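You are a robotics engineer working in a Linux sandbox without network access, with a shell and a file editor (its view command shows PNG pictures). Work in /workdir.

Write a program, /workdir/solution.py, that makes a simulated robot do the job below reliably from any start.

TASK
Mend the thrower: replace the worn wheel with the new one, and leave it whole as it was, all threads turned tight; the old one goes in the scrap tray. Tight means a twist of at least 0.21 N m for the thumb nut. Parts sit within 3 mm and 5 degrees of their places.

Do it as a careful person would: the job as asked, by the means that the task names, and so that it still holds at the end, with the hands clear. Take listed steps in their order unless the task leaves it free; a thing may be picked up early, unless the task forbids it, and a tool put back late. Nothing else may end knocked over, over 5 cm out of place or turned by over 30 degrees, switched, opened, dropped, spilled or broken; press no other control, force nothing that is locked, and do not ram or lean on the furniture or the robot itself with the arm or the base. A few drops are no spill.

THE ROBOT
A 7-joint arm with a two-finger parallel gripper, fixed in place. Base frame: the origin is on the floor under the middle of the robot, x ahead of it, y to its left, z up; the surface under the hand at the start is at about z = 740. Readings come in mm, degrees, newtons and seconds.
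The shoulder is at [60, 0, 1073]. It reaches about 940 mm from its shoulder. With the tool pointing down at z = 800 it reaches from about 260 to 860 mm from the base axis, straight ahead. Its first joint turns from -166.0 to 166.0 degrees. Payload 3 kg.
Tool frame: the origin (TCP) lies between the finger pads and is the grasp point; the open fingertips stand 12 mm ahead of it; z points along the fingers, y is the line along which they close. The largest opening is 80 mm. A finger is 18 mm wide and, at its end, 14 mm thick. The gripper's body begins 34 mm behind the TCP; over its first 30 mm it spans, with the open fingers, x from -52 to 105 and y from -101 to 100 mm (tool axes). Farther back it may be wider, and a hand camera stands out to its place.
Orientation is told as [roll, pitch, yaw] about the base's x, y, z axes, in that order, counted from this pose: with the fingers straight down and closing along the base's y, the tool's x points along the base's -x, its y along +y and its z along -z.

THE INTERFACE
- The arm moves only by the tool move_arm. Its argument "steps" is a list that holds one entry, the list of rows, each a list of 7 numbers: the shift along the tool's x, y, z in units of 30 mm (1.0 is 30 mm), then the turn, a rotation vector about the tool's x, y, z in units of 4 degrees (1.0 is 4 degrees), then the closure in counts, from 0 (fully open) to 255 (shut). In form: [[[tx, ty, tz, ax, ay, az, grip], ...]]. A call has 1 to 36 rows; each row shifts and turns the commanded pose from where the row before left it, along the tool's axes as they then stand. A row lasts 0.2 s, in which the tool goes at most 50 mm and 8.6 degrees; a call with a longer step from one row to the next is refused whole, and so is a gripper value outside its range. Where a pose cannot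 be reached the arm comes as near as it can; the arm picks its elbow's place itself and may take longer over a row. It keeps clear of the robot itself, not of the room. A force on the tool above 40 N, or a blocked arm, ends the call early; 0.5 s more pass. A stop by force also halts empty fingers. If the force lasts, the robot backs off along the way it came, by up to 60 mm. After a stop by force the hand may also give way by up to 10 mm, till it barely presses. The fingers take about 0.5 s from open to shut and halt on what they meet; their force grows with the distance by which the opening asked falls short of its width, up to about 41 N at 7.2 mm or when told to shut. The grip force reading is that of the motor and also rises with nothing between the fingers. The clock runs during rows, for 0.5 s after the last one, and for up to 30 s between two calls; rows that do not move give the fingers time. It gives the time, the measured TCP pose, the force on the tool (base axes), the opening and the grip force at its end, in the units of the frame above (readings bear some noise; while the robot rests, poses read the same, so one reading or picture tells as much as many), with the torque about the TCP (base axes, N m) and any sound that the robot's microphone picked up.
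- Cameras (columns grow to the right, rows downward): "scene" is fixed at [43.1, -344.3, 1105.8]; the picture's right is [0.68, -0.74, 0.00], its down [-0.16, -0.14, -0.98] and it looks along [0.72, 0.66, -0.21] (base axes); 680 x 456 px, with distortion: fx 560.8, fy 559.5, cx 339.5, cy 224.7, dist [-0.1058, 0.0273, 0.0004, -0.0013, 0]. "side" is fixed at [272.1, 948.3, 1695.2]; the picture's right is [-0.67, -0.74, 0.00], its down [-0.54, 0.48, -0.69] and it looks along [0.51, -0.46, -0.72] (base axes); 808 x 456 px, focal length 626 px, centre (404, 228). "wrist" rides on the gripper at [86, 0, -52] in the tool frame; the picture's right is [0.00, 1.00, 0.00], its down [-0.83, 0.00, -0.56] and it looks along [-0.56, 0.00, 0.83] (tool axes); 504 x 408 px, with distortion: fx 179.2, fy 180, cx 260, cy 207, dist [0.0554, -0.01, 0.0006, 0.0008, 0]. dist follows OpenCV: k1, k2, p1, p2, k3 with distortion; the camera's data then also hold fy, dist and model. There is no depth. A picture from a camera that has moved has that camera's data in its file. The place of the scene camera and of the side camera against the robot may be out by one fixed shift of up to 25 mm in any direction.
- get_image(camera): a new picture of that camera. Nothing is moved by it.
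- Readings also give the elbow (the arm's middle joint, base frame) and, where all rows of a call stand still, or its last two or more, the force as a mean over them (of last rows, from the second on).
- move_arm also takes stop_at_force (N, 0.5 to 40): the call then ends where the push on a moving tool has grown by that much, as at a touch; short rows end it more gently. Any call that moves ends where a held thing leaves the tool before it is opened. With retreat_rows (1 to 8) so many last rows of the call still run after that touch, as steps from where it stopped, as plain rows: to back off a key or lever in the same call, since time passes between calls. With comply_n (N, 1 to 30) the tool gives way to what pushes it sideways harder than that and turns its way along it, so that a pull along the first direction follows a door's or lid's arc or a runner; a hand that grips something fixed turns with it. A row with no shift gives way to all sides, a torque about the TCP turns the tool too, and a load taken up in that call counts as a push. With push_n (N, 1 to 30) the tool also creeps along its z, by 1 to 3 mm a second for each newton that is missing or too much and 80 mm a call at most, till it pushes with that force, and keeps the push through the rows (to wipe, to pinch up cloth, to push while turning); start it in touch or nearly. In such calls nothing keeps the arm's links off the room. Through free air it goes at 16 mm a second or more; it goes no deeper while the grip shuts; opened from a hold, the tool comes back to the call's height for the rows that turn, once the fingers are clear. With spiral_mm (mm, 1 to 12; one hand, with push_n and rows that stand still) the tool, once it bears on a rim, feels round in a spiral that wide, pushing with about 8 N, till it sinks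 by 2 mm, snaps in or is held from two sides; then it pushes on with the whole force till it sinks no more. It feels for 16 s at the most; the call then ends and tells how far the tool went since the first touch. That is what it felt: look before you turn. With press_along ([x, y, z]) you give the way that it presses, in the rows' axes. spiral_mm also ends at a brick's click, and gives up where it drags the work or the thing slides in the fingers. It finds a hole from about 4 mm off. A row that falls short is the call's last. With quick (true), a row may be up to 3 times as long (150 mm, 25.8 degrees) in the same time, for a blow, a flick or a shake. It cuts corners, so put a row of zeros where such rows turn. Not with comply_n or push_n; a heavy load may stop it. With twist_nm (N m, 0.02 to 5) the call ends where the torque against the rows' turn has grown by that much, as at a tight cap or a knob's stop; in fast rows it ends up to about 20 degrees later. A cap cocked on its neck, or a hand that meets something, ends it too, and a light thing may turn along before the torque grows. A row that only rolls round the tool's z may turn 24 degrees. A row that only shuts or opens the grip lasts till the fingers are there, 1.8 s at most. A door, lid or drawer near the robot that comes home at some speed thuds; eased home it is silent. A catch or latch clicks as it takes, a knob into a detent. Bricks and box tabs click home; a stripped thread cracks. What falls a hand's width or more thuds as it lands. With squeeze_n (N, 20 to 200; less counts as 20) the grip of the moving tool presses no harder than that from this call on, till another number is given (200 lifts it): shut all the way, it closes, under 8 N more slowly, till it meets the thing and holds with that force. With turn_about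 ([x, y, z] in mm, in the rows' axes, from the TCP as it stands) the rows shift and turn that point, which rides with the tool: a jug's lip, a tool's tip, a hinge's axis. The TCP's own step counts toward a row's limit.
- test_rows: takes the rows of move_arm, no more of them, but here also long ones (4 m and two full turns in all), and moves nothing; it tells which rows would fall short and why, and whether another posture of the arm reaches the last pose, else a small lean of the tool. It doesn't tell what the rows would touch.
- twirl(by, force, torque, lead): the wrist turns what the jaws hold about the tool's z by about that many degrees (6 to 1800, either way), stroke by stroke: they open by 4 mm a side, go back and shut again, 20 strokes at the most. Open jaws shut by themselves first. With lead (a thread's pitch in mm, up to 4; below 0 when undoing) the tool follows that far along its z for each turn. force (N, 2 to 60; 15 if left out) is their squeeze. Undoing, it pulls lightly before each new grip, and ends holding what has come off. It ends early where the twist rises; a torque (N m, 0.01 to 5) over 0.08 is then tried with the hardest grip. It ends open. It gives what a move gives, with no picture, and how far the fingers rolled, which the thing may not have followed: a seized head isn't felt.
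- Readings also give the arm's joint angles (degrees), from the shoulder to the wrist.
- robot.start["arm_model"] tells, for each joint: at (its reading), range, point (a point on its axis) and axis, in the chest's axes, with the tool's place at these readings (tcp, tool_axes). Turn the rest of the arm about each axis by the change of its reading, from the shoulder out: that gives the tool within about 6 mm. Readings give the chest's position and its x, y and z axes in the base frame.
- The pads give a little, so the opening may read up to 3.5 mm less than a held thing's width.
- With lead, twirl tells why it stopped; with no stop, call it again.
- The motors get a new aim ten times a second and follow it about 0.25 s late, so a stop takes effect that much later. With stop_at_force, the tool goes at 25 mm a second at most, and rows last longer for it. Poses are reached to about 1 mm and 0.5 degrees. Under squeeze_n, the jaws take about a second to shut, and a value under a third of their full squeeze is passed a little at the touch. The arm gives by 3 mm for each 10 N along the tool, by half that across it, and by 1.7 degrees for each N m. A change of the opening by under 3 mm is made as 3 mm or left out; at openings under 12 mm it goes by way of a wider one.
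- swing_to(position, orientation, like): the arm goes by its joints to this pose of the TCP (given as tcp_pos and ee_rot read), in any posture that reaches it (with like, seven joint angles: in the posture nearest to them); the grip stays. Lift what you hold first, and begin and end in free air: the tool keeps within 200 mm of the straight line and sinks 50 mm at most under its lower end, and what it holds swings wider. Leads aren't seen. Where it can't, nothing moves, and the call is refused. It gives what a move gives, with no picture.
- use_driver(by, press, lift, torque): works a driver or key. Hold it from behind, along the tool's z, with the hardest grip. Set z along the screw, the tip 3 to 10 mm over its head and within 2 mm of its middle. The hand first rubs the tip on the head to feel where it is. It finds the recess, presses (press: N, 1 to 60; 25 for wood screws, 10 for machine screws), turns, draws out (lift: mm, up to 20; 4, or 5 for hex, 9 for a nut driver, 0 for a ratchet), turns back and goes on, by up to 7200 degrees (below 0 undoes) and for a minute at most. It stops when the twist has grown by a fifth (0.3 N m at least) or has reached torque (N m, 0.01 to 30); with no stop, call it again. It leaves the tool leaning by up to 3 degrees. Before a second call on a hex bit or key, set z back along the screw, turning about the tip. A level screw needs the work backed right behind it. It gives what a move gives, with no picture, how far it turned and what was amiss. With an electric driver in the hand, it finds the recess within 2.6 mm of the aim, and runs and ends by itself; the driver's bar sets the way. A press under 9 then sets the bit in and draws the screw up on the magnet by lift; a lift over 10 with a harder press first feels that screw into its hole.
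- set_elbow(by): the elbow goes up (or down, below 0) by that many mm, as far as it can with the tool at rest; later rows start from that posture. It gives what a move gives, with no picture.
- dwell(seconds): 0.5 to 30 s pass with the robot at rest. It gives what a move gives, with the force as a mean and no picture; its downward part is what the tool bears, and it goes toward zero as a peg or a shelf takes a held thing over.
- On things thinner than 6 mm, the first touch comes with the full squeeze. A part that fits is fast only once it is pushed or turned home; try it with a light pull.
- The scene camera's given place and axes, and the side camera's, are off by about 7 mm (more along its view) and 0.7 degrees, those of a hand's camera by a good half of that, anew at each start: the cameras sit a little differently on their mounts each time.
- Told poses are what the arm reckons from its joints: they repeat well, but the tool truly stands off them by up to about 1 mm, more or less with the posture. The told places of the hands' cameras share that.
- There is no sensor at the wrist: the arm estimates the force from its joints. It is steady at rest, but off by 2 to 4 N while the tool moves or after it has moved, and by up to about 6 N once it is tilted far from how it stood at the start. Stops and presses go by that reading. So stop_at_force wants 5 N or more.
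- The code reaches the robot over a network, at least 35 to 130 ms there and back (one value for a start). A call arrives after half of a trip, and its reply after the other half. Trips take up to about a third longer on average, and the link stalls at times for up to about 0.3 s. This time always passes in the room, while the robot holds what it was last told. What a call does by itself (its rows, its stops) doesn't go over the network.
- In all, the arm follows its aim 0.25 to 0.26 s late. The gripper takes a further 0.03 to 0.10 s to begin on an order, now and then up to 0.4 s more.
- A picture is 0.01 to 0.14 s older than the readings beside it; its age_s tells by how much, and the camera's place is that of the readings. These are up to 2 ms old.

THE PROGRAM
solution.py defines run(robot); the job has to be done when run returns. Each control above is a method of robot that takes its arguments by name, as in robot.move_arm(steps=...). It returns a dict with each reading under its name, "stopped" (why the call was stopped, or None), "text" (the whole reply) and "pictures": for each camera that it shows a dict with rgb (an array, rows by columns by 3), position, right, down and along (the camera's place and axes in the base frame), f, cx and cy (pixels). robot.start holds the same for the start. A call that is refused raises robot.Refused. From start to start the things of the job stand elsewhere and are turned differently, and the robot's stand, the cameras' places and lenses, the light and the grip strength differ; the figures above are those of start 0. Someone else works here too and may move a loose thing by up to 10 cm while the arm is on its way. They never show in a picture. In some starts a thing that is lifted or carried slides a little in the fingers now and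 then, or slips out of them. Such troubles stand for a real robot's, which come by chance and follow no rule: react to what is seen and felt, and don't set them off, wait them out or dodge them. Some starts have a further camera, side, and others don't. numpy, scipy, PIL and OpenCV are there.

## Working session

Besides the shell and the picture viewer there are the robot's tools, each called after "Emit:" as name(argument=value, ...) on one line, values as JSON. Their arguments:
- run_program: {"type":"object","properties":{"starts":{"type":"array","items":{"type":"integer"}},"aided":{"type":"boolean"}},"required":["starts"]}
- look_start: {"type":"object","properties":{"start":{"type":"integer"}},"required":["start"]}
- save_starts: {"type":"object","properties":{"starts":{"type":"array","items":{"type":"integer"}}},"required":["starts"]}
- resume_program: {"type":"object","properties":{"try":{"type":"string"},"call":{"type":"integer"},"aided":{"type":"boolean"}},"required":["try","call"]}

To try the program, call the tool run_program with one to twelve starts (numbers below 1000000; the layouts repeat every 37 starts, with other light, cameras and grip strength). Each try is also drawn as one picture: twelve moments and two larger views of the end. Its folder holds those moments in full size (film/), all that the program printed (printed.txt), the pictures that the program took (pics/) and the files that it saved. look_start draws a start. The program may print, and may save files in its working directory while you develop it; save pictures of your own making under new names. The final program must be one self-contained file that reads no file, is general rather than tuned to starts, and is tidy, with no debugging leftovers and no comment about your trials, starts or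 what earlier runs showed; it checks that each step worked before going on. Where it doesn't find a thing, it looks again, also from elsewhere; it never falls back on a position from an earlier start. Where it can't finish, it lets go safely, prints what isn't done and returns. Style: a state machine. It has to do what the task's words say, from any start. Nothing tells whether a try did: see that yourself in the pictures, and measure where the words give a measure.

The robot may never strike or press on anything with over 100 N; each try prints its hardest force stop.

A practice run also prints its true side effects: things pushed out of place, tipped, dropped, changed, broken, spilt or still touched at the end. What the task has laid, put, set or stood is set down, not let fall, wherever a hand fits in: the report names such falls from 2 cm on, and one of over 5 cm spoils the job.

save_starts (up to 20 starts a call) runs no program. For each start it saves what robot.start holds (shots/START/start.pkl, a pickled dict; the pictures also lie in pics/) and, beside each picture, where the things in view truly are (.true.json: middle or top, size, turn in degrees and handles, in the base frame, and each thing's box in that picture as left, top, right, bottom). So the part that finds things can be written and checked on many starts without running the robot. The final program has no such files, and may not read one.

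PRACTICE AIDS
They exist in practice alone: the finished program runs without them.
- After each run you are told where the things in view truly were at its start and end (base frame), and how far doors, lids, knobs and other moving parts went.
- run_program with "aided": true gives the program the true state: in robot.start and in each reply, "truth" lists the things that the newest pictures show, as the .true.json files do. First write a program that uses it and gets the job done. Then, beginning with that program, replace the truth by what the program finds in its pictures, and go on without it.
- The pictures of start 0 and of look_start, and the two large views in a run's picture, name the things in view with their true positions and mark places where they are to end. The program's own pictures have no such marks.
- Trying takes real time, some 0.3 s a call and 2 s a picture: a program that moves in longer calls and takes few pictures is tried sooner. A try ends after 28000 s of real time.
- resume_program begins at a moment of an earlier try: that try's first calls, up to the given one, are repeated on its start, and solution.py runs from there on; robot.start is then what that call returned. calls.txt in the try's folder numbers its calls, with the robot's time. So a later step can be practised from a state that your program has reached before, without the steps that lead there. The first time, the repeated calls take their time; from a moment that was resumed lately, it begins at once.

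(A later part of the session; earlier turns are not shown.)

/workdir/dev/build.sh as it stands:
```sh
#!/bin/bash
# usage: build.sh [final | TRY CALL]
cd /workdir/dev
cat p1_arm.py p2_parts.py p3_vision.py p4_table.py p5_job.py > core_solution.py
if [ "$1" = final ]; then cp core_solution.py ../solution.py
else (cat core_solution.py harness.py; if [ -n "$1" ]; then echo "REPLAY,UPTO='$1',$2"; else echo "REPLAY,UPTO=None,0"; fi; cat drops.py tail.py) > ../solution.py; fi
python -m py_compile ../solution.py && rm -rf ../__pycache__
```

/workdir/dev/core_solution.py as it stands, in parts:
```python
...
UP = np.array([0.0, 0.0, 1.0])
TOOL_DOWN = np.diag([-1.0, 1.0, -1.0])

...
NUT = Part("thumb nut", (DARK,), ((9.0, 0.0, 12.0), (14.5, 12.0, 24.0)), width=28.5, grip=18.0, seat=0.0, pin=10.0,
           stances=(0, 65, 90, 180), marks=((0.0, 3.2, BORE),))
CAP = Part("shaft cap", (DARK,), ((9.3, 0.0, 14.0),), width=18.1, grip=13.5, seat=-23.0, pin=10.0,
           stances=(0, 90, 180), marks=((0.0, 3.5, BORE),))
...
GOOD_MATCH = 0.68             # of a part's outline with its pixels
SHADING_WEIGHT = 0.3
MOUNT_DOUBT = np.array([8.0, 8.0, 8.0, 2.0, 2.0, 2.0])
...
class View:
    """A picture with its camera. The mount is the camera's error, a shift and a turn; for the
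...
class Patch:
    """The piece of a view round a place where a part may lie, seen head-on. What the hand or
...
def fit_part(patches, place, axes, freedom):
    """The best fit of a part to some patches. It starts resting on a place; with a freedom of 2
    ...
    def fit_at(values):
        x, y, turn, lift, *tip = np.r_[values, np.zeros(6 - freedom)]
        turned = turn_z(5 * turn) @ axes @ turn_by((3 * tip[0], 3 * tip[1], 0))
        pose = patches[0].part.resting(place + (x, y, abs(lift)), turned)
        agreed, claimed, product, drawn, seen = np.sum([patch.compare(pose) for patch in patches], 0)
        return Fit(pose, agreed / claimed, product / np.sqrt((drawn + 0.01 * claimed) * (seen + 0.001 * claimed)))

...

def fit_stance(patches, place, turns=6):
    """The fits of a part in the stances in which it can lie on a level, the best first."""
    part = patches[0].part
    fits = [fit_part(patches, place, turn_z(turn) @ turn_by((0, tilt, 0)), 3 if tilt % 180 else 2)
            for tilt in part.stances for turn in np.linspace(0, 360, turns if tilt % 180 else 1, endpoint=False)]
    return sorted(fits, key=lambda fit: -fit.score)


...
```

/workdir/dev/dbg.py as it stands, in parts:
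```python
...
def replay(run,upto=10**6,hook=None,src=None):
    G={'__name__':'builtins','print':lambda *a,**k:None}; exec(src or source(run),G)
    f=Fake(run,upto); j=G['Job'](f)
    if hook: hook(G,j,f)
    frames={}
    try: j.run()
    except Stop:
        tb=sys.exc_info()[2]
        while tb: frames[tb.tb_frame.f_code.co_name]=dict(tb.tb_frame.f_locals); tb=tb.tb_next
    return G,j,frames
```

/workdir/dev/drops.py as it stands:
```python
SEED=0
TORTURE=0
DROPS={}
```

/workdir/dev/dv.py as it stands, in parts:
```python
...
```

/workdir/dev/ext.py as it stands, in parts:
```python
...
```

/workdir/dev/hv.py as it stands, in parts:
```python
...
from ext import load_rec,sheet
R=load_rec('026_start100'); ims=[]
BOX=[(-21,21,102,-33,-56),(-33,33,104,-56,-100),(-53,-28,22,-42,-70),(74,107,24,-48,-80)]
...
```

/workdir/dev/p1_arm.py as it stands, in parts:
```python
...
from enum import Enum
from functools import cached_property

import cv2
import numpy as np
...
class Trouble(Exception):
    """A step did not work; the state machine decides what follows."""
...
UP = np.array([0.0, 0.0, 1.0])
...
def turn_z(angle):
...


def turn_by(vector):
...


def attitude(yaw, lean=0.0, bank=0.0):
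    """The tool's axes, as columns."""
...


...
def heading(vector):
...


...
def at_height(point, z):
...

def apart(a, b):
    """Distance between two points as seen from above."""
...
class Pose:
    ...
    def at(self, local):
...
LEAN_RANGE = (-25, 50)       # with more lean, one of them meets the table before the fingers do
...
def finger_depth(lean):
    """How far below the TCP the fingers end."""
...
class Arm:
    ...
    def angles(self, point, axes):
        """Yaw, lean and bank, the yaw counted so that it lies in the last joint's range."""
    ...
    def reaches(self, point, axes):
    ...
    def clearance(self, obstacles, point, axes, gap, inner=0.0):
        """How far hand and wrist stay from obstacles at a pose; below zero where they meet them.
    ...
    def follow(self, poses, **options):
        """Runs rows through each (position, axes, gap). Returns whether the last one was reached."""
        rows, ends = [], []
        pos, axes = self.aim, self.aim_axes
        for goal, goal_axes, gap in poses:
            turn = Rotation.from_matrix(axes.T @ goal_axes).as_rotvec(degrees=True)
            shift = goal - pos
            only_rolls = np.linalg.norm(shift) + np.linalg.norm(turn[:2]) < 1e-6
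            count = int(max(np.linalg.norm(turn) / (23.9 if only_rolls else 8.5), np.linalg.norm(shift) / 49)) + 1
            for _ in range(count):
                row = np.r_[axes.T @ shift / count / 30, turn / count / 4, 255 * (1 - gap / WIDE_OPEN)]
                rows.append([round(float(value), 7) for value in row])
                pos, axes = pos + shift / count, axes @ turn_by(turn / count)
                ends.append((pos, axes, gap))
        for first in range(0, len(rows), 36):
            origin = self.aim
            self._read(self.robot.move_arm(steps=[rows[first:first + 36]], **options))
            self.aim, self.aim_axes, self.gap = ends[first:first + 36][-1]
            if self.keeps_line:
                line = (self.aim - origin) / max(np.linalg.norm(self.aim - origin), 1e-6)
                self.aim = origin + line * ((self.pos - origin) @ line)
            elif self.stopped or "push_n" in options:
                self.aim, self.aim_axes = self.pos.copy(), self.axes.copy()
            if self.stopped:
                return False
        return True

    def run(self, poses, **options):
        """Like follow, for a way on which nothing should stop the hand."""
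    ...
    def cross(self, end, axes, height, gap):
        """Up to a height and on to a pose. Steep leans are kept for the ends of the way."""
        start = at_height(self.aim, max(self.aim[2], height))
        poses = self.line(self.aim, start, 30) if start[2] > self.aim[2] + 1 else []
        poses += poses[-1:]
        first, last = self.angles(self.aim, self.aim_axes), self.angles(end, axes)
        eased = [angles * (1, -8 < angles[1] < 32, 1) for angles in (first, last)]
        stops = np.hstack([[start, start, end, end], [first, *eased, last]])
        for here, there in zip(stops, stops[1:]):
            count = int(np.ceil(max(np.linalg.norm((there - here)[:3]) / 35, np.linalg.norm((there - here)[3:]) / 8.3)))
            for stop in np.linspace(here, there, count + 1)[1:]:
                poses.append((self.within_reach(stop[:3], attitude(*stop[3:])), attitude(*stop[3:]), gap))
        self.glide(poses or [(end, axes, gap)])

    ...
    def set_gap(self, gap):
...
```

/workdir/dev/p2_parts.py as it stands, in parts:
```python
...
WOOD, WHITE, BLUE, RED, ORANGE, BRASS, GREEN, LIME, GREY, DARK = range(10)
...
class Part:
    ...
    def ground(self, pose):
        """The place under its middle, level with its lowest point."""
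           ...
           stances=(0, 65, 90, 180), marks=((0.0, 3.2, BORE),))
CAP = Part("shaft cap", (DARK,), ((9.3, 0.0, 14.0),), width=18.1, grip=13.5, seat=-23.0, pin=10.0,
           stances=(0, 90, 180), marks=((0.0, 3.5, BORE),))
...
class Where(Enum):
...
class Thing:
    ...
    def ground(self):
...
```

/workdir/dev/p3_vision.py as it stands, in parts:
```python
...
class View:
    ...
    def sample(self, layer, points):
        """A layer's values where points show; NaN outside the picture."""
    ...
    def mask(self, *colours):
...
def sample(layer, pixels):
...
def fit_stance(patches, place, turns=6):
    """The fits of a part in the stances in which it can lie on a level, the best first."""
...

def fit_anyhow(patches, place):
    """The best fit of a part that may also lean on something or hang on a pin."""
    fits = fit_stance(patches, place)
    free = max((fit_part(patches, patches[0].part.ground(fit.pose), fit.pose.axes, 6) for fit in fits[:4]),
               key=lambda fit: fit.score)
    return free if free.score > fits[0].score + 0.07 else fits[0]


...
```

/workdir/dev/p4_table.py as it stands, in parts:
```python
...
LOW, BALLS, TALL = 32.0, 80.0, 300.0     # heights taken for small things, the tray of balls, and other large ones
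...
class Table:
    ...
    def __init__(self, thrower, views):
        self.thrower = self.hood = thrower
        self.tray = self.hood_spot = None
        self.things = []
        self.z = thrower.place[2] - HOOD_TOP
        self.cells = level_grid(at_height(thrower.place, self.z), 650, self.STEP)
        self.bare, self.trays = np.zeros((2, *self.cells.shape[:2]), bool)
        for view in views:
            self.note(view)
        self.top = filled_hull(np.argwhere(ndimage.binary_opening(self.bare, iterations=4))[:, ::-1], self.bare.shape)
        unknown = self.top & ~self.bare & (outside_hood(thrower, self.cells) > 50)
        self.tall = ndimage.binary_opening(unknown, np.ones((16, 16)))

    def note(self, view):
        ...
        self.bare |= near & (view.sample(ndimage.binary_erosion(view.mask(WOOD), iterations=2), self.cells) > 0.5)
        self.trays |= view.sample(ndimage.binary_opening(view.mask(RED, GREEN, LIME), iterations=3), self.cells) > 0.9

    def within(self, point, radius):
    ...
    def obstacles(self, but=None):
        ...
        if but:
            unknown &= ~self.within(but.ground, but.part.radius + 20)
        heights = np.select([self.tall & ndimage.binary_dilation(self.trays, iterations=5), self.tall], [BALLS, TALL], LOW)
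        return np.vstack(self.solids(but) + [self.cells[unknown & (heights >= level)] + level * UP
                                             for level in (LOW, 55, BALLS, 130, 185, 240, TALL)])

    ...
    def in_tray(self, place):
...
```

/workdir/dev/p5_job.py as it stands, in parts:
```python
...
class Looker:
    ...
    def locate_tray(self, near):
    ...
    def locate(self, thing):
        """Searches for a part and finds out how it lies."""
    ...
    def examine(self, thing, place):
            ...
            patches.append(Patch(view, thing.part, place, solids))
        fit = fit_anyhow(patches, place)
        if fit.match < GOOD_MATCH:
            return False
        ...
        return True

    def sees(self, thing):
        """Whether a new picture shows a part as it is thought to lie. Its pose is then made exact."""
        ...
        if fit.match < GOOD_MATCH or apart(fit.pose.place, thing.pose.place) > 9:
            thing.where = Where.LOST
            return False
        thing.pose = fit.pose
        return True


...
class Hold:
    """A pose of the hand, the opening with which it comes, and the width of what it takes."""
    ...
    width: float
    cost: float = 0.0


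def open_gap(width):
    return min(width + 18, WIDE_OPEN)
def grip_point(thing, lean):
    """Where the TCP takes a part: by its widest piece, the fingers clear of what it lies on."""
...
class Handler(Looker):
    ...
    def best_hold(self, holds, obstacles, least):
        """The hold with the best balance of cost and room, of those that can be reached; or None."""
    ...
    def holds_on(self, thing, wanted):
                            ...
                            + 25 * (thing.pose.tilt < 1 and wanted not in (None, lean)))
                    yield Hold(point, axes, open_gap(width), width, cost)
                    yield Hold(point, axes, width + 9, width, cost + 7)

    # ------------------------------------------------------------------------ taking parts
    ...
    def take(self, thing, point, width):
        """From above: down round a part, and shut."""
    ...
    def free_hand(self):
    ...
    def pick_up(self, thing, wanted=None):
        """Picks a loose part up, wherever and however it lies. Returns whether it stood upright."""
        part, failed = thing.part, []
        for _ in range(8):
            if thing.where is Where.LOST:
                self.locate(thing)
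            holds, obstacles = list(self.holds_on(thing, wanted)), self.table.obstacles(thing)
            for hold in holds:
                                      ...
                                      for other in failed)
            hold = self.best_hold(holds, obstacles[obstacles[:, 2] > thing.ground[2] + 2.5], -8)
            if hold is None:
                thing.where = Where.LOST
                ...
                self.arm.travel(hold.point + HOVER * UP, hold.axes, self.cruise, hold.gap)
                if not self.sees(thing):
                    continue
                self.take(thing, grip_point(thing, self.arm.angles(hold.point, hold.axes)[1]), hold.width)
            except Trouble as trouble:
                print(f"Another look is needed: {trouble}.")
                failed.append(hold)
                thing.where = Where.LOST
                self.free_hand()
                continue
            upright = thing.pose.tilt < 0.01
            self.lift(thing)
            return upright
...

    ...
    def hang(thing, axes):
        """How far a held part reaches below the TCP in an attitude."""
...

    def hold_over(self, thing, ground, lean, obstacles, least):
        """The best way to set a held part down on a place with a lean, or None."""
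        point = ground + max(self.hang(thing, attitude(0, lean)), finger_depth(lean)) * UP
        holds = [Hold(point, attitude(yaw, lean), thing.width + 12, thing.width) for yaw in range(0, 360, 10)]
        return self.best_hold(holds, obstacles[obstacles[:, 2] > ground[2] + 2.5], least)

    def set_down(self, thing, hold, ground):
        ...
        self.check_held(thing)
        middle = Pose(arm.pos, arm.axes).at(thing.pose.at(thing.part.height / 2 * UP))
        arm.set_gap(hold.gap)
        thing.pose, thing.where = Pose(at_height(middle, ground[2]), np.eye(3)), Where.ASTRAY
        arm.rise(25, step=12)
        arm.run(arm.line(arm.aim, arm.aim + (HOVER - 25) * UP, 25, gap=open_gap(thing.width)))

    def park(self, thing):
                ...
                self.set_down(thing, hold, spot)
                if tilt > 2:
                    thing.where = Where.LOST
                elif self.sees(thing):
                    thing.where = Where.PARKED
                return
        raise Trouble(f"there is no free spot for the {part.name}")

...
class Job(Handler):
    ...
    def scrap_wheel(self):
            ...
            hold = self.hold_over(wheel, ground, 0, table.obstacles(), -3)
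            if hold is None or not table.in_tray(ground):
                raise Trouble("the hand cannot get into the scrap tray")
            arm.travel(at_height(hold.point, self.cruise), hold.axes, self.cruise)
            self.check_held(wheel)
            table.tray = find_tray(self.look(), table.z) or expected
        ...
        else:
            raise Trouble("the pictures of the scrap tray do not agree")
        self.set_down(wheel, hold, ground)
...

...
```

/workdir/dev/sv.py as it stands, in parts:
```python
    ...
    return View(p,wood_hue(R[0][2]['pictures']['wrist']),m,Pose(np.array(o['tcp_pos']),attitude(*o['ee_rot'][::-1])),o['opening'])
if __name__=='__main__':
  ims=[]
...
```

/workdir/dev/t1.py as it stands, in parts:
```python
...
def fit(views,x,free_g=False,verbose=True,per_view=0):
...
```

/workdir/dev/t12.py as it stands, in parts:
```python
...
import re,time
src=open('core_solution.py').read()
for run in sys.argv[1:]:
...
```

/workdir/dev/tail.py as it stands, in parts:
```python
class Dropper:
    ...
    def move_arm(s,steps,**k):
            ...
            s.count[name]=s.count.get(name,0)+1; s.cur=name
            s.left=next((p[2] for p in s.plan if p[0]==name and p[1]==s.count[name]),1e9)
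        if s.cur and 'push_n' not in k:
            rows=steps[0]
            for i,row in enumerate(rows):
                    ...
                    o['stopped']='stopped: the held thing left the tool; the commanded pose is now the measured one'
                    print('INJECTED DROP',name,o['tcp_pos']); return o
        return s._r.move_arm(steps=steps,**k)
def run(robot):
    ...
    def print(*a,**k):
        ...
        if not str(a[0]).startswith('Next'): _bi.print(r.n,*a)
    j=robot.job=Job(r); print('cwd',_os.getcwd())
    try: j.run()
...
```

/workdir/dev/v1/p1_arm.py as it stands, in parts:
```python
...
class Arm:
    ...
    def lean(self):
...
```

View /tmp/a.png

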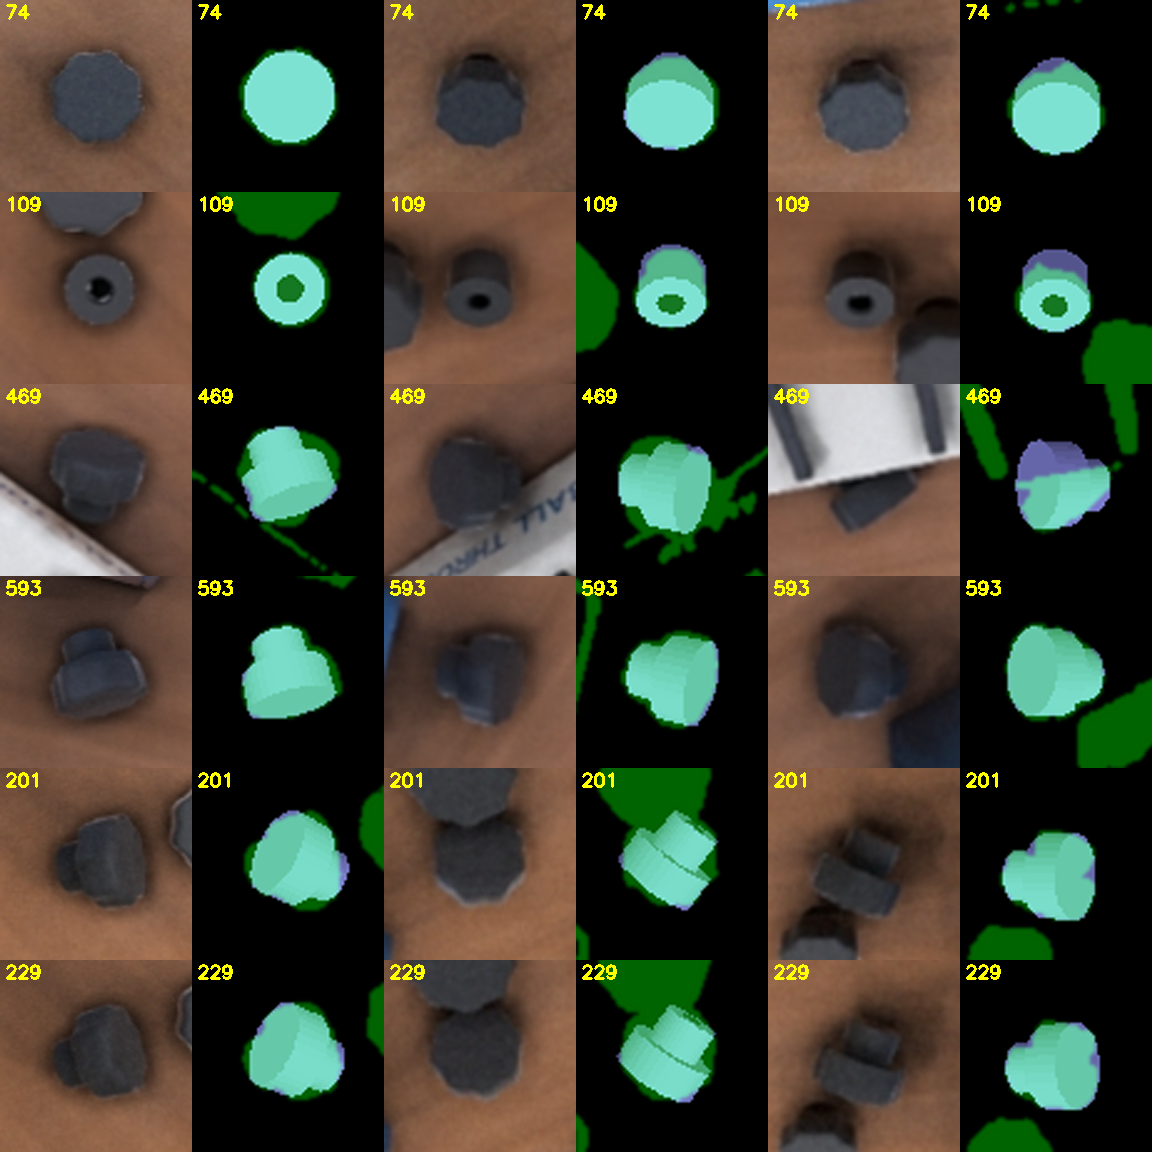

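```bash
cd /workdir/dev; cat > t19.py <<'EOF'
from dv import *
import pickle
E=pickle.load(open('data/tri.pkl','rb'))
for e in E:
    if e['run'][:3]!='024' or e['call'] not in (469,593,201,229) or e['part']!='thumb nut': continue
    t=e['truth']; part=NUT
    views=[View(p,e['wood'],e['mount'],Pose(a,b),op) for p,a,b,op in e['views']]; g=at_height(t['centre'],740.2)
    patches=[Patch(v,part,g,[]) for v in views]
    for tilt in (65,90):
        print(e['call'],tilt,' '.join(f'{h}:{f.match:.2f}/{f.shading:.2f}' for h in range(0,360,24) for f in [fit_part(patches,g,turn_z(h)@turn_by((0,tilt,0)),2)]))
EOF
python t19.py
```

```text
469 65 0:0.66/0.46 24:0.64/0.47 48:0.67/0.41 72:0.71/0.27 96:0.70/0.24 120:0.69/0.24 144:0.67/0.21 168:0.70/0.26 192:0.74/0.18 216:0.73/0.15 240:0.67/0.16 264:0.65/0.14 288:0.66/0.23 312:0.69/0.25 336:0.68/0.31
469 90 0:0.64/0.54 24:0.64/0.47 48:0.64/0.39 72:0.67/0.44 96:0.68/0.49 120:0.68/0.46 144:0.66/0.38 168:0.64/0.30 192:0.63/0.22 216:0.61/0.43 240:0.64/0.35 264:0.65/0.44 288:0.66/0.49 312:0.68/0.44 336:0.67/0.39
593 65 0:0.78/0.21 24:0.87/0.23 48:0.83/0.26 72:0.75/0.25 96:0.73/0.26 120:0.77/0.32 144:0.82/0.34 168:0.80/0.39 192:0.74/0.50 216:0.74/0.55 240:0.76/0.45 264:0.81/0.33 288:0.79/0.26 312:0.75/0.27 336:0.75/0.19
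593 90 0:0.77/0.33 24:0.76/0.37 48:0.74/0.35 72:0.74/0.36 96:0.75/0.42 120:0.78/0.46 144:0.79/0.47 168:0.76/0.45 192:0.70/0.41 216:0.70/0.48 240:0.73/0.44 264:0.79/0.46 288:0.80/0.49 312:0.77/0.51 336:0.76/0.45
201 65 0:0.77/0.28 24:0.76/0.31 48:0.76/0.34 72:0.74/0.31 96:0.74/0.27 120:0.77/0.15 144:0.84/0.02 168:0.80/0.06 192:0.75/0.13 216:0.74/0.21 240:0.75/0.37 264:0.78/0.43 288:0.79/0.42 312:0.75/0.33 336:0.70/0.34
201 90 0:0.76/0.48 24:0.80/0.47 48:0.75/0.45 72:0.70/0.37 96:0.71/0.36 120:0.74/0.29 144:0.77/0.26 168:0.75/0.18 192:0.72/0.31 216:0.70/0.31 240:0.73/0.36 264:0.77/0.43 288:0.75/0.38 312:0.72/0.40 336:0.71/0.43
229 65 0:0.76/0.32 24:0.77/0.34 48:0.78/0.30 72:0.75/0.31 96:0.74/0.25 120:0.76/0.10 144:0.84/0.11 168:0.83/0.13 192:0.78/0.13 216:0.74/0.29 240:0.73/0.40 264:0.78/0.35 288:0.81/0.38 312:0.77/0.37 336:0.74/0.35
229 90 0:0.77/0.47 24:0.80/0.41 48:0.77/0.40 72:0.71/0.39 96:0.72/0.35 120:0.75/0.30 144:0.77/0.28 168:0.77/0.20 192:0.73/0.30 216:0.71/0.35 240:0.71/0.42 264:0.76/0.37 288:0.77/0.31 312:0.74/0.42 336:0.73/0.50
```

```bash
cd /workdir/dev; cat > t20.py <<'EOF'
import sys,pickle,numpy as np
from multiprocessing import Pool
src=open('core_solution.py').read()
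V={'base':[],
 'a':[('0.01 * claimed','0.05 * claimed'),('0.001 * claimed','0.02 * claimed'),('SHADING_WEIGHT = 0.3','SHADING_WEIGHT = 0.4')],
 'b':[('0.01 * claimed','0.2 * claimed'),('0.001 * claimed','0.05 * claimed'),('SHADING_WEIGHT = 0.3','SHADING_WEIGHT = 0.6')],
 'c':[('0.01 * claimed','0.2 * claimed'),('0.001 * claimed','0.05 * claimed'),('SHADING_WEIGHT = 0.3','SHADING_WEIGHT = 0.6'),('turns=6','turns=9')],
}
E=pickle.load(open('data/tri.pkl','rb'))
def ev(k):
    s=src
    for a,b in V[k]: assert a in s,a; s=s.replace(a,b)
    G={'__name__':'builtins'}; exec(s,G); P={'thumb nut':G['NUT'],'shaft cap':G['CAP']}; marg=[]; last=None
    for e in E:
        t=e['truth']; part=P[e['part']]
        views=[G['View'](p,e['wood'],e['mount'],G['Pose'](a,b),op) for p,a,b,op in e['views']]; g=G['at_height'](t['centre'],740.2)
        patches=[G['Patch'](v,part,g,[]) for v in views]; fits=G['fit_stance'](patches,g); best={}
        for x in fits: best.setdefault(round(x.pose.tilt),x)
        good=min(best,key=lambda k:abs(k-t['tilt'])); m=best[good].score-max(x.score for k,x in best.items() if k!=good)
        o=[x.score for x in fits if round(x.pose.tilt)==good and x.pose.axes[:,2]@best[good].pose.axes[:,2]<0.6]
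        marg.append((e['part'],good,m,best[good].match,best[good].score-max(o) if o else 0))
    out=k
    for kk in sorted({m[:2] for m in marg}): a=np.array([m[2:] for m in marg if m[:2]==kk]); out+=f'\n  {kk} {len(a)} wrong {(a[:,0]<0).sum()} margin min {a[:,0].min():.3f} med {np.median(a[:,0]):.3f} match min {a[:,1].min():.2f} mean {a[:,1].mean():.3f} heading margin min {a[:,2].min():.3f} med {np.median(a[:,2]):.3f}'
    return out
if __name__=='__main__':
    with Pool(2) as p:
        for r in p.map(ev,sys.argv[1:] or list(V)): print(r)
EOF
time OMP_NUM_THREADS=1 python t20.py
```

```text
base
  ('shaft cap', 0) 11 wrong 0 margin min 0.041 med 0.073 match min 0.71 mean 0.829 heading margin min 0.000 med 0.000
  ('shaft cap', 90) 23 wrong 0 margin min 0.021 med 0.146 match min 0.51 mean 0.810 heading margin min 0.001 med 0.021
  ('shaft cap', 180) 4 wrong 0 margin min 0.111 med 0.119 match min 0.77 mean 0.795 heading margin min 0.000 med 0.000
  ('thumb nut', 0) 13 wrong 0 margin min 0.118 med 0.160 match min 0.84 mean 0.871 heading margin min 0.000 med 0.000
  ('thumb nut', 65) 17 wrong 4 margin min -0.028 med 0.099 match min 0.68 mean 0.864 heading margin min 0.001 med 0.128
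  ('thumb nut', 90) 4 wrong 0 margin min 0.069 med 0.077 match min 0.85 mean 0.862 heading margin min 0.101 med 0.115
  ('thumb nut', 180) 7 wrong 0 margin min 0.157 med 0.214 match min 0.70 mean 0.836 heading margin min 0.000 med 0.000
a
  ('shaft cap', 0) 11 wrong 0 margin min 0.058 med 0.088 match min 0.72 mean 0.830 heading margin min 0.000 med 0.000
  ('shaft cap', 90) 23 wrong 0 margin min 0.021 med 0.139 match min 0.54 mean 0.812 heading margin min 0.001 med 0.011
  ('shaft cap', 180) 4 wrong 0 margin min 0.143 med 0.153 match min 0.77 mean 0.795 heading margin min 0.000 med 0.000
  ('thumb nut', 0) 13 wrong 0 margin min 0.121 med 0.157 match min 0.84 mean 0.871 heading margin min 0.000 med 0.000
  ('thumb nut', 65) 17 wrong 2 margin min -0.020 med 0.085 match min 0.76 mean 0.871 heading margin min 0.015 med 0.112
  ('thumb nut', 90) 4 wrong 0 margin min 0.071 med 0.078 match min 0.85 mean 0.863 heading margin min 0.098 med 0.117
  ('thumb nut', 180) 7 wrong 0 margin min 0.181 med 0.231 match min 0.70 mean 0.836 heading margin min 0.000 med 0.000
b
  ('shaft cap', 0) 11 wrong 0 margin min 0.067 med 0.098 match min 0.72 mean 0.830 heading margin min 0.000 med 0.000
  ('shaft cap', 90) 23 wrong 0 margin min 0.024 med 0.132 match min 0.54 mean 0.812 heading margin min 0.000 med 0.003
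  ('shaft cap', 180) 4 wrong 0 margin min 0.188 med 0.201 match min 0.77 mean 0.795 heading margin min 0.000 med 0.000
  ('thumb nut', 0) 13 wrong 0 margin min 0.111 med 0.141 match min 0.84 mean 0.871 heading margin min 0.000 med 0.000
  ('thumb nut', 65) 17 wrong 2 margin min -0.028 med 0.078 match min 0.76 mean 0.875 heading margin min 0.000 med 0.105
  ('thumb nut', 90) 4 wrong 0 margin min 0.067 med 0.076 match min 0.85 mean 0.862 heading margin min 0.094 med 0.113
  ('thumb nut', 180) 7 wrong 0 margin min 0.181 med 0.246 match min 0.71 mean 0.837 heading margin min 0.000 med 0.000
c
  ('shaft cap', 0) 11 wrong 0 margin min 0.065 med 0.097 match min 0.72 mean 0.830 heading margin min 0.000 med 0.000
  ('shaft cap', 90) 23 wrong 0 margin min 0.022 med 0.132 match min 0.54 mean 0.812 heading margin min 0.000 med 0.004
  ('shaft cap', 180) 4 wrong 0 margin min 0.188 med 0.201 match min 0.77 mean 0.795 heading margin min 0.000 med 0.000
  ('thumb nut', 0) 13 wrong 0 margin min 0.111 med 0.141 match min 0.84 mean 0.871 heading margin min 0.000 med 0.000
  ('thumb nut', 65) 17 wrong 2 margin min -0.028 med 0.074 match min 0.76 mean 0.875 heading margin min 0.000 med 0.104
  ('thumb nut', 90) 4 wrong 0 margin min 0.069 med 0.077 match min 0.85 mean 0.863 heading margin min 0.094 med 0.115
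  ('thumb nut', 180) 7 wrong 0 margin min 0.181 med 0.246 match min 0.71 mean 0.837 heading margin min 0.000 med 0.000
real	2m56.762s
user	4m54.405s
sys	0m8.703s
```

```bash
cd /workdir/runs/025_start105; python - <<'EOF'
import json,glob,numpy as np
C=[l.split() for l in open('calls.txt')]
P=sorted(glob.glob('pics/*_wrist.json'))[1:]
k=0; seq=''
for c in C:
    if c[3]=='get_image':
        j=json.load(open(P[k])); k+=1
        if 250<int(c[0])<320: print(seq,'|',c[0],c[1],P[k-1][5:8],np.round(j['position']),np.round(j['along'],2))
        seq=''
    else: seq+=f' {c[1]}'
EOF
```

```text
 700.1 703.6 705.1 706.5 710.0 711.4 | 253 711.5 297 [615. 292. 937.] [ 0.56 -0.   -0.82]
 712.7 717.6 720.9 721.7 722.7 724.0 725.2 727.5 728.8 731.3 735.3 | 265 735.5 309 [489. 220. 869.] [ 0.56 -0.   -0.83]
 736.4 739.8 740.9 742.3 745.3 747.1 751.6 752.5 753.5 754.5 755.6 758.0 759.3 763.0 767.0 | 281 767.1 326 [476. 233. 870.] [-0.    0.56 -0.83]
 768.1 771.5 773.1 774.1 777.3 779.6 | 288 779.7 333 [ 432.  285. 1012.] [ 0.45  0.34 -0.83]
 782.6 785.4 | 291 785.5 336 [465. 309. 901.] [ 0.45  0.34 -0.83]
 789.1 791.9 | 294 792.1 340 [392. 398. 901.] [ 0.41 -0.38 -0.83]
 798.8 802.9 | 297 803.0 343 [591. 294. 872.] [-0.55  0.12 -0.83]
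 808.1 812.2 | 300 812.4 346 [477. 232. 871.] [ 0.    0.56 -0.83]
 813.3 816.8 817.9 819.3 823.5 825.2 828.1 829.5 832.5 834.8 835.6 837.1 838.4 839.4 841.5 842.7 846.2 | 318 846.3 365 [512. 408. 968.] [-0.    0.56 -0.83]
```

```bash
cd /workdir/runs; grep -h -B2 "passed its limit" 01[6-9]_*/log.txt 02*_*/log.txt | cut -c1-220 | head -30; grep -h "pick_up/take/set_gap" 021*/log.txt | awk '{print $8, $20, $14,$15,$16}' | sort -k2,2n | awk '$2>16 && $2<20' | head -20
```

```text
7 survey/travel 13.7 15 p 257.3 636.6 944.5 r 0.0 0.0 -155.2 F 0.6 0.7 0.5 Mz 0.05 op 80.0 0.1  
8 survey/look PIC drive wheel [207.0, 712.0, 809.0] y-45 t0
9 survey/travel 15.8 7 p 267.5 615.1 867.0 r 0.1 0.0 -155.3 F -0.2 0.1 1.7 Mz 0.08 op 0.0 0.6 stopped in row 7: the force on the tool passed its limit at 47 N (the readings are from after the stop) 
>> That did not work: the arm was stopped in row 7: the force on the tool passed its limit at 47 N (the readings are from after the stop).
--
7 survey/travel 14.6 15 p 680.2 320.1 944.8 r -0.2 0.4 159.9 F 1.6 0.6 0.8 Mz 0.07 op 80.0 0.1  
8 survey/look PIC 
9 survey/travel 16.7 9 p 676.3 294.4 867.8 r 0.2 0.0 159.8 F -1.0 -2.2 2.9 Mz 0.15 op 0.0 0.1 stopped in row 7: the force on the tool passed its limit at 53 N (the readings are from after the stop) 
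>> That did not work: the arm was stopped in row 7: the force on the tool passed its limit at 53 N (the readings are from after the stop).
--
152 fit_wheel/fetch/park/look PIC new wheel [776.0, 249.0, 847.0] y23 t0
153 fit_wheel/fetch/park/set_down/shift 417.0 5 p 775.7 250.5 776.4 r 0.0 15.2 179.2 F 1.2 0.0 -1.4 Mz -0.03 op 55.8 41.5  
154 fit_wheel/fetch/park/set_down/lower 419.0 9 p 776.2 250.1 763.3 r 0.0 15.1 179.2 F 1.1 -0.6 -0.5 Mz 0.16 op 55.9 41.6 stop=7.0 stopped in row 8: the force on the tool passed its limit at 40 N (the readings are from a
--
207 fit_spacer/fetch/travel 532.1 12 p 747.2 227.3 818.5 r -0.1 0.0 168.2 F 2.7 -1.5 0.5 Mz -0.02 op 40.9 0.0  
208 fit_spacer/fetch/look PIC 
209 fit_spacer/fetch/take/shift 533.3 3 p 751.6 227.8 805.2 r -2.5 1.2 168.8 F 3.0 -2.3 -0.2 Mz -0.13 op 40.9 0.0 stopped in row 3: the force on the tool passed its limit at 98 N (the readings are from after the stop) 
>> Another look is needed: the arm was stopped in row 3: the force on the tool passed its limit at 98 N (the readings are from after the stop).
--
212 fit_spacer/fetch/travel 538.4 12 p 747.8 227.6 818.2 r 0.3 0.1 168.3 F 0.7 0.9 -0.5 Mz -0.02 op 40.9 0.1  
213 fit_spacer/fetch/look PIC 
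214 fit_spacer/fetch/take/shift 539.5 3 p 748.2 227.6 811.0 r 0.1 0.1 168.3 F 2.1 -0.5 -0.3 Mz -0.07 op 40.9 0.0 stopped in row 2: the force on the tool passed its limit at 68 N (the readings are from after the stop) 
>> Another look is needed: the arm was stopped in row 2: the force on the tool passed its limit at 68 N (the readings are from after the stop).
--
217 fit_spacer/fetch/travel 544.4 11 p 747.1 228.5 818.5 r 0.3 0.1 168.3 F 0.5 -1.0 0.7 Mz -0.07 op 40.9 0.0  
218 fit_spacer/fetch/look PIC 
219 fit_spacer/fetch/take/shift 545.5 3 p 747.8 228.7 812.0 r 0.0 0.1 168.3 F 0.1 0.2 1.9 Mz 0.02 op 40.9 0.0 stopped in row 2: the force on the tool passed its limit at 56 N (the readings are from after the stop) 
>> Another look is needed: the arm was stopped in row 2: the force on the tool passed its limit at 56 N (the readings are from after the stop).
--
222 fit_spacer/fetch/travel 550.4 11 p 747.6 228.2 818.6 r 0.4 0.1 168.3 F 1.2 -1.4 0.1 Mz 0.07 op 40.9 0.1  
755.5 17.7 1.5 -0.1 1.1
753.4 17.8 0.2 -0.6 1.8
755.2 17.8 1.2 -0.5 0.7
753.4 17.9 0.0 -1.3 -1.4
754.2 17.9 0.6 0.1 0.1
753.8 18.0 0.2 0.9 -0.3
754.7 18.0 0.0 1.1 2.2
754.8 18.0 0.5 -0.8 1.1
754.3 18.1 1.1 -0.1 2.9
```

```bash
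cd /workdir/dev; mkdir -p v2; cp p?_*.py v2/; cat > ed.py <<'EOF'
def ed(path,*pairs):
    s=open(path).read()
    for a,b in zip(pairs[::2],pairs[1::2]):
        assert s.count(a)==1,(s.count(a),a)
        s=s.replace(a,b)
    open(path,'w').write(s)
EOF
python - <<'EOF'
from ed import ed
ed('p1_arm.py',
'''        for here, there in zip(stops, stops[1:]):
            count = int(np.ceil(max(np.linalg.norm((there - here)[:3]) / 35, np.linalg.norm((there - here)[3:]) / 8.3)))
''','''        for here, there in zip(stops, stops[1:]):
            shift, turn = np.linalg.norm((there - here).reshape(2, 3), axis=1)
            count = int(np.ceil(max(shift / (35 if gap else 22), turn / 8.3)))
''')
ed('p2_parts.py','width=18.1, grip=13.5','width=18.1, grip=14.5')
ed('p3_vision.py','0.01 * claimed','0.05 * claimed','0.001 * claimed','0.02 * claimed','SHADING_WEIGHT = 0.3','SHADING_WEIGHT = 0.4',
'''def fit_anyhow(patches, place):
    """The best fit of a part that may also lean on something or hang on a pin."""
    fits = fit_stance(patches, place)
''','''def fit_anyhow(patches, place, axis):
    """The best fit of a part that may also lean on something or hang on a pin. Where the pictures
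    leave it open which end is which, the axis that it is thought to have decides."""
    fits = sorted(fit_stance(patches, place), key=lambda fit: -fit.score - 0.025 * fit.pose.axes[:2, 2] @ axis[:2])
''')
ed('p4_table.py',
'self.bare, self.trays = np.zeros((2, *self.cells.shape[:2]), bool)','self.bare, self.red, self.green = np.zeros((3, *self.cells.shape[:2]), bool)',
'''        self.trays |= view.sample(ndimage.binary_opening(view.mask(RED, GREEN, LIME), iterations=3), self.cells) > 0.9
''','''        for seen, mask in ((self.red, view.mask(RED)), (self.green, view.mask(GREEN, LIME))):
            seen |= view.sample(ndimage.binary_opening(mask, iterations=3), self.cells) > 0.9
''',
'''        heights = np.select([self.tall & ndimage.binary_dilation(self.trays, iterations=5), self.tall], [BALLS, TALL], LOW)
''','''        green, red = (ndimage.binary_dilation(seen, iterations=5) for seen in (self.green, self.red))
        heights = np.select([~self.tall, green, red], [LOW, BALLS, LOW], TALL)
''')
ed('p5_job.py',
'fit = fit_anyhow(patches, place)','fit = fit_anyhow(patches, place, thing.pose.axes[:, 2])',
'''            thing.where = Where.LOST
            return False
        thing.pose = fit.pose
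        return True
''','''            return False
        thing.pose = fit.pose
        return True
''',
'''    cost: float = 0.0

''','''    cost: float = 0.0
    centred: bool = True

''',
'''                    yield Hold(point, axes, open_gap(width), width, cost)
                    yield Hold(point, axes, width + 9, width, cost + 7)
''','''                    for aside, (gap, extra) in product((0, 4, -4), ((open_gap(width), 0), (width + 9, 7))):
                        yield Hold(point + turn_z(yaw) @ (aside, 0, 0), axes, gap, width,
                                   cost + extra + 7 * abs(aside), centred=not aside)
''',
'''        """Picks a loose part up, wherever and however it lies. Returns whether it stood upright."""
        part, failed = thing.part, []
        for _ in range(8):
            if thing.where is Where.LOST:
                self.locate(thing)
''','''        """Picks a loose part up, wherever and however it lies. Returns whether it stood upright and
        is held by its middle."""
        part, failed, unseen = thing.part, [], []
        for _ in range(8):
            if thing.where is Where.LOST:
                self.locate(thing)
''',
'''            hold = self.best_hold(holds, obstacles[obstacles[:, 2] > thing.ground[2] + 2.5], -8)
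''','''            hold = self.best_hold(holds, obstacles[obstacles[:, 2] > thing.ground[2] + 2.5], -4)
''',
'''                if not self.sees(thing):
                    continue
                self.take(thing, grip_point(thing, self.arm.angles(hold.point, hold.axes)[1]), hold.width)
            except Trouble as trouble:
                print(f"Another look is needed: {trouble}.")
                failed.append(hold)
                thing.where = Where.LOST
                self.free_hand()
                continue
            upright = thing.pose.tilt < 0.01
''','''                before = thing.pose.place
                if not self.sees(thing) and all(apart(before, place) > 3 for place in unseen):
                    unseen.append(before)        # if it is found there again, it is only hidden from here
                    thing.where = Where.LOST
                    continue
                self.take(thing, hold.point + thing.pose.place - before, hold.width)
            except Trouble as trouble:
                print(f"Another look is needed: {trouble}.")
                failed.append(hold)
                thing.pose, thing.where = Pose(thing.pose.place, np.eye(3)), Where.LOST
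                self.free_hand()
                continue
            upright = thing.pose.tilt < 0.01 and hold.centred
''',
'''    def hold_over(self, thing, ground, lean, obstacles, least):
        """The best way to set a held part down on a place with a lean, or None."""
        point = ground + max(self.hang(thing, attitude(0, lean)), finger_depth(lean)) * UP
        holds = [Hold(point, attitude(yaw, lean), thing.width + 12, thing.width) for yaw in range(0, 360, 10)]
        return self.best_hold(holds, obstacles[obstacles[:, 2] > ground[2] + 2.5], least)
''','''    def can_right(self, point, direction, obstacles):
        """Whether a part that lies at a point, its top in some direction, can be taken in a steep lean."""
        return any(self.arm.reaches(point, axes) and self.arm.clearance(obstacles, point, axes, 50) > 6
                   for axes in (attitude(direction + 180, LEAN_RANGE[0]), attitude(direction, LEAN_RANGE[1])))

    def hold_over(self, thing, ground, lean, obstacles, least):
        """The best way to set a held part down on a place with a lean, or None."""
        point = ground + max(self.hang(thing, attitude(0, lean)), finger_depth(lean)) * UP
        obstacles = obstacles[obstacles[:, 2] > ground[2] + 2.5]
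        holds = [Hold(point, attitude(yaw, lean), thing.width + 12, thing.width) for yaw in range(0, 360, 10)]
        for hold in holds:
            axis = hold.axes @ thing.pose.axes[:, 2]
            if abs(axis[2]) < 0.7:
                hold.cost = 20 * sum(not self.can_right(point, heading(axis) + off, obstacles) for off in (-15, 15))
        return self.best_hold(holds, obstacles, least)
''',
'''        middle = Pose(arm.pos, arm.axes).at(thing.pose.at(thing.part.height / 2 * UP))
        arm.set_gap(hold.gap)
        thing.pose, thing.where = Pose(at_height(middle, ground[2]), np.eye(3)), Where.ASTRAY
''','''        middle = Pose(arm.pos, arm.axes).at(thing.pose.at(thing.part.height / 2 * UP))
        axes = arm.axes @ thing.pose.axes
        arm.set_gap(hold.gap)
        thing.pose = Pose(at_height(middle, ground[2]), axes if abs(axes[2, 2]) < 0.7 else np.eye(3))
        thing.where = Where.ASTRAY
''',
'''                if tilt > 2:
                    thing.where = Where.LOST
                elif self.sees(thing):
                    thing.where = Where.PARKED
                return
''','''                thing.where = Where.PARKED if tilt < 2 and self.sees(thing) else Where.LOST
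                return
''',
'''            if hold is None or not table.in_tray(ground):
                raise Trouble("the hand cannot get into the scrap tray")
''','''            if hold is None or not table.in_tray(ground):
                self.locate_tray(expected.place)
                continue
''',
'raise Trouble("the pictures of the scrap tray do not agree")','raise Trouble("the hand cannot get into the scrap tray")')
ed('p1_arm.py','from functools import cached_property\n','from functools import cached_property\nfrom itertools import product\n')
EOF
grep -n "product" p3_vision.py; grep -n "sees(" p5_job.py
```

```text
332:        agreed, claimed, product, drawn, seen = np.sum([patch.compare(pose) for patch in patches], 0)
333:        return Fit(pose, agreed / claimed, product / np.sqrt((drawn + 0.05 * claimed) * (seen + 0.02 * claimed)))
107:    def sees(self, thing):
244:                if not self.sees(thing) and all(apart(before, place) > 3 for place in unseen):
335:                thing.where = Where.PARKED if tilt < 2 and self.sees(thing) else Where.LOST
```

```bash
cd /workdir/dev; python - <<'EOF'
from ed import ed
ed('p3_vision.py','agreed, claimed, product, drawn, seen','agreed, claimed, joint, drawn, seen','agreed / claimed, product / np.sqrt','agreed / claimed, joint / np.sqrt')
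ed('tail.py',"if p[0]==name and p[1]==s.count[name]),1e9)\n","if p[0]==name and p[1]==s.count[name]),1e9)\n            if s.rng.random()<CHANCE*(0.5 if name=='hood' else 1): s.left=s.rng.uniform(10,520)\n",
"print('INJECTED DROP',name,o['tcp_pos']); return o","print('INJECTED',name,np.round(o['tcp_pos'])); return o",
"; print('cwd',_os.getcwd())","")
EOF
printf 'SEED=0\nTORTURE=0\nCHANCE=0.15\nDROPS={}\n' > drops.py; ./build.sh; python - <<'EOF'
import numpy as np
from dbg import *
import time
# offline check: the new program on the recorded survey of start 100
G,j,fr=replay('026_start100',28,src=open('core_solution.py').read())
t=j.table; w=j.new_wheel; w.pose=G['Pose'](np.array([0,0,22.]),G['TOOL_DOWN']); w.width=55.6
t0=time.time(); h=j.hold_over(w,t.tray.place+4*G['UP'],0,t.obstacles(),-3); print(h, time.time()-t0, j.arm.clearance(t.obstacles()[t.obstacles()[:,2]>747],h.point,h.axes,h.gap,h.width))
EOF
```

```text
Hold(point=array([ 715.96, -119.69,  766.3 ]), axes=array([[-1.,  0.,  0.],
       [ 0.,  1.,  0.],
       [ 0.,  0., -1.]]), gap=67.6, width=55.6, cost=0.0, centred=True) 0.03051471710205078 13.399999999999999
```

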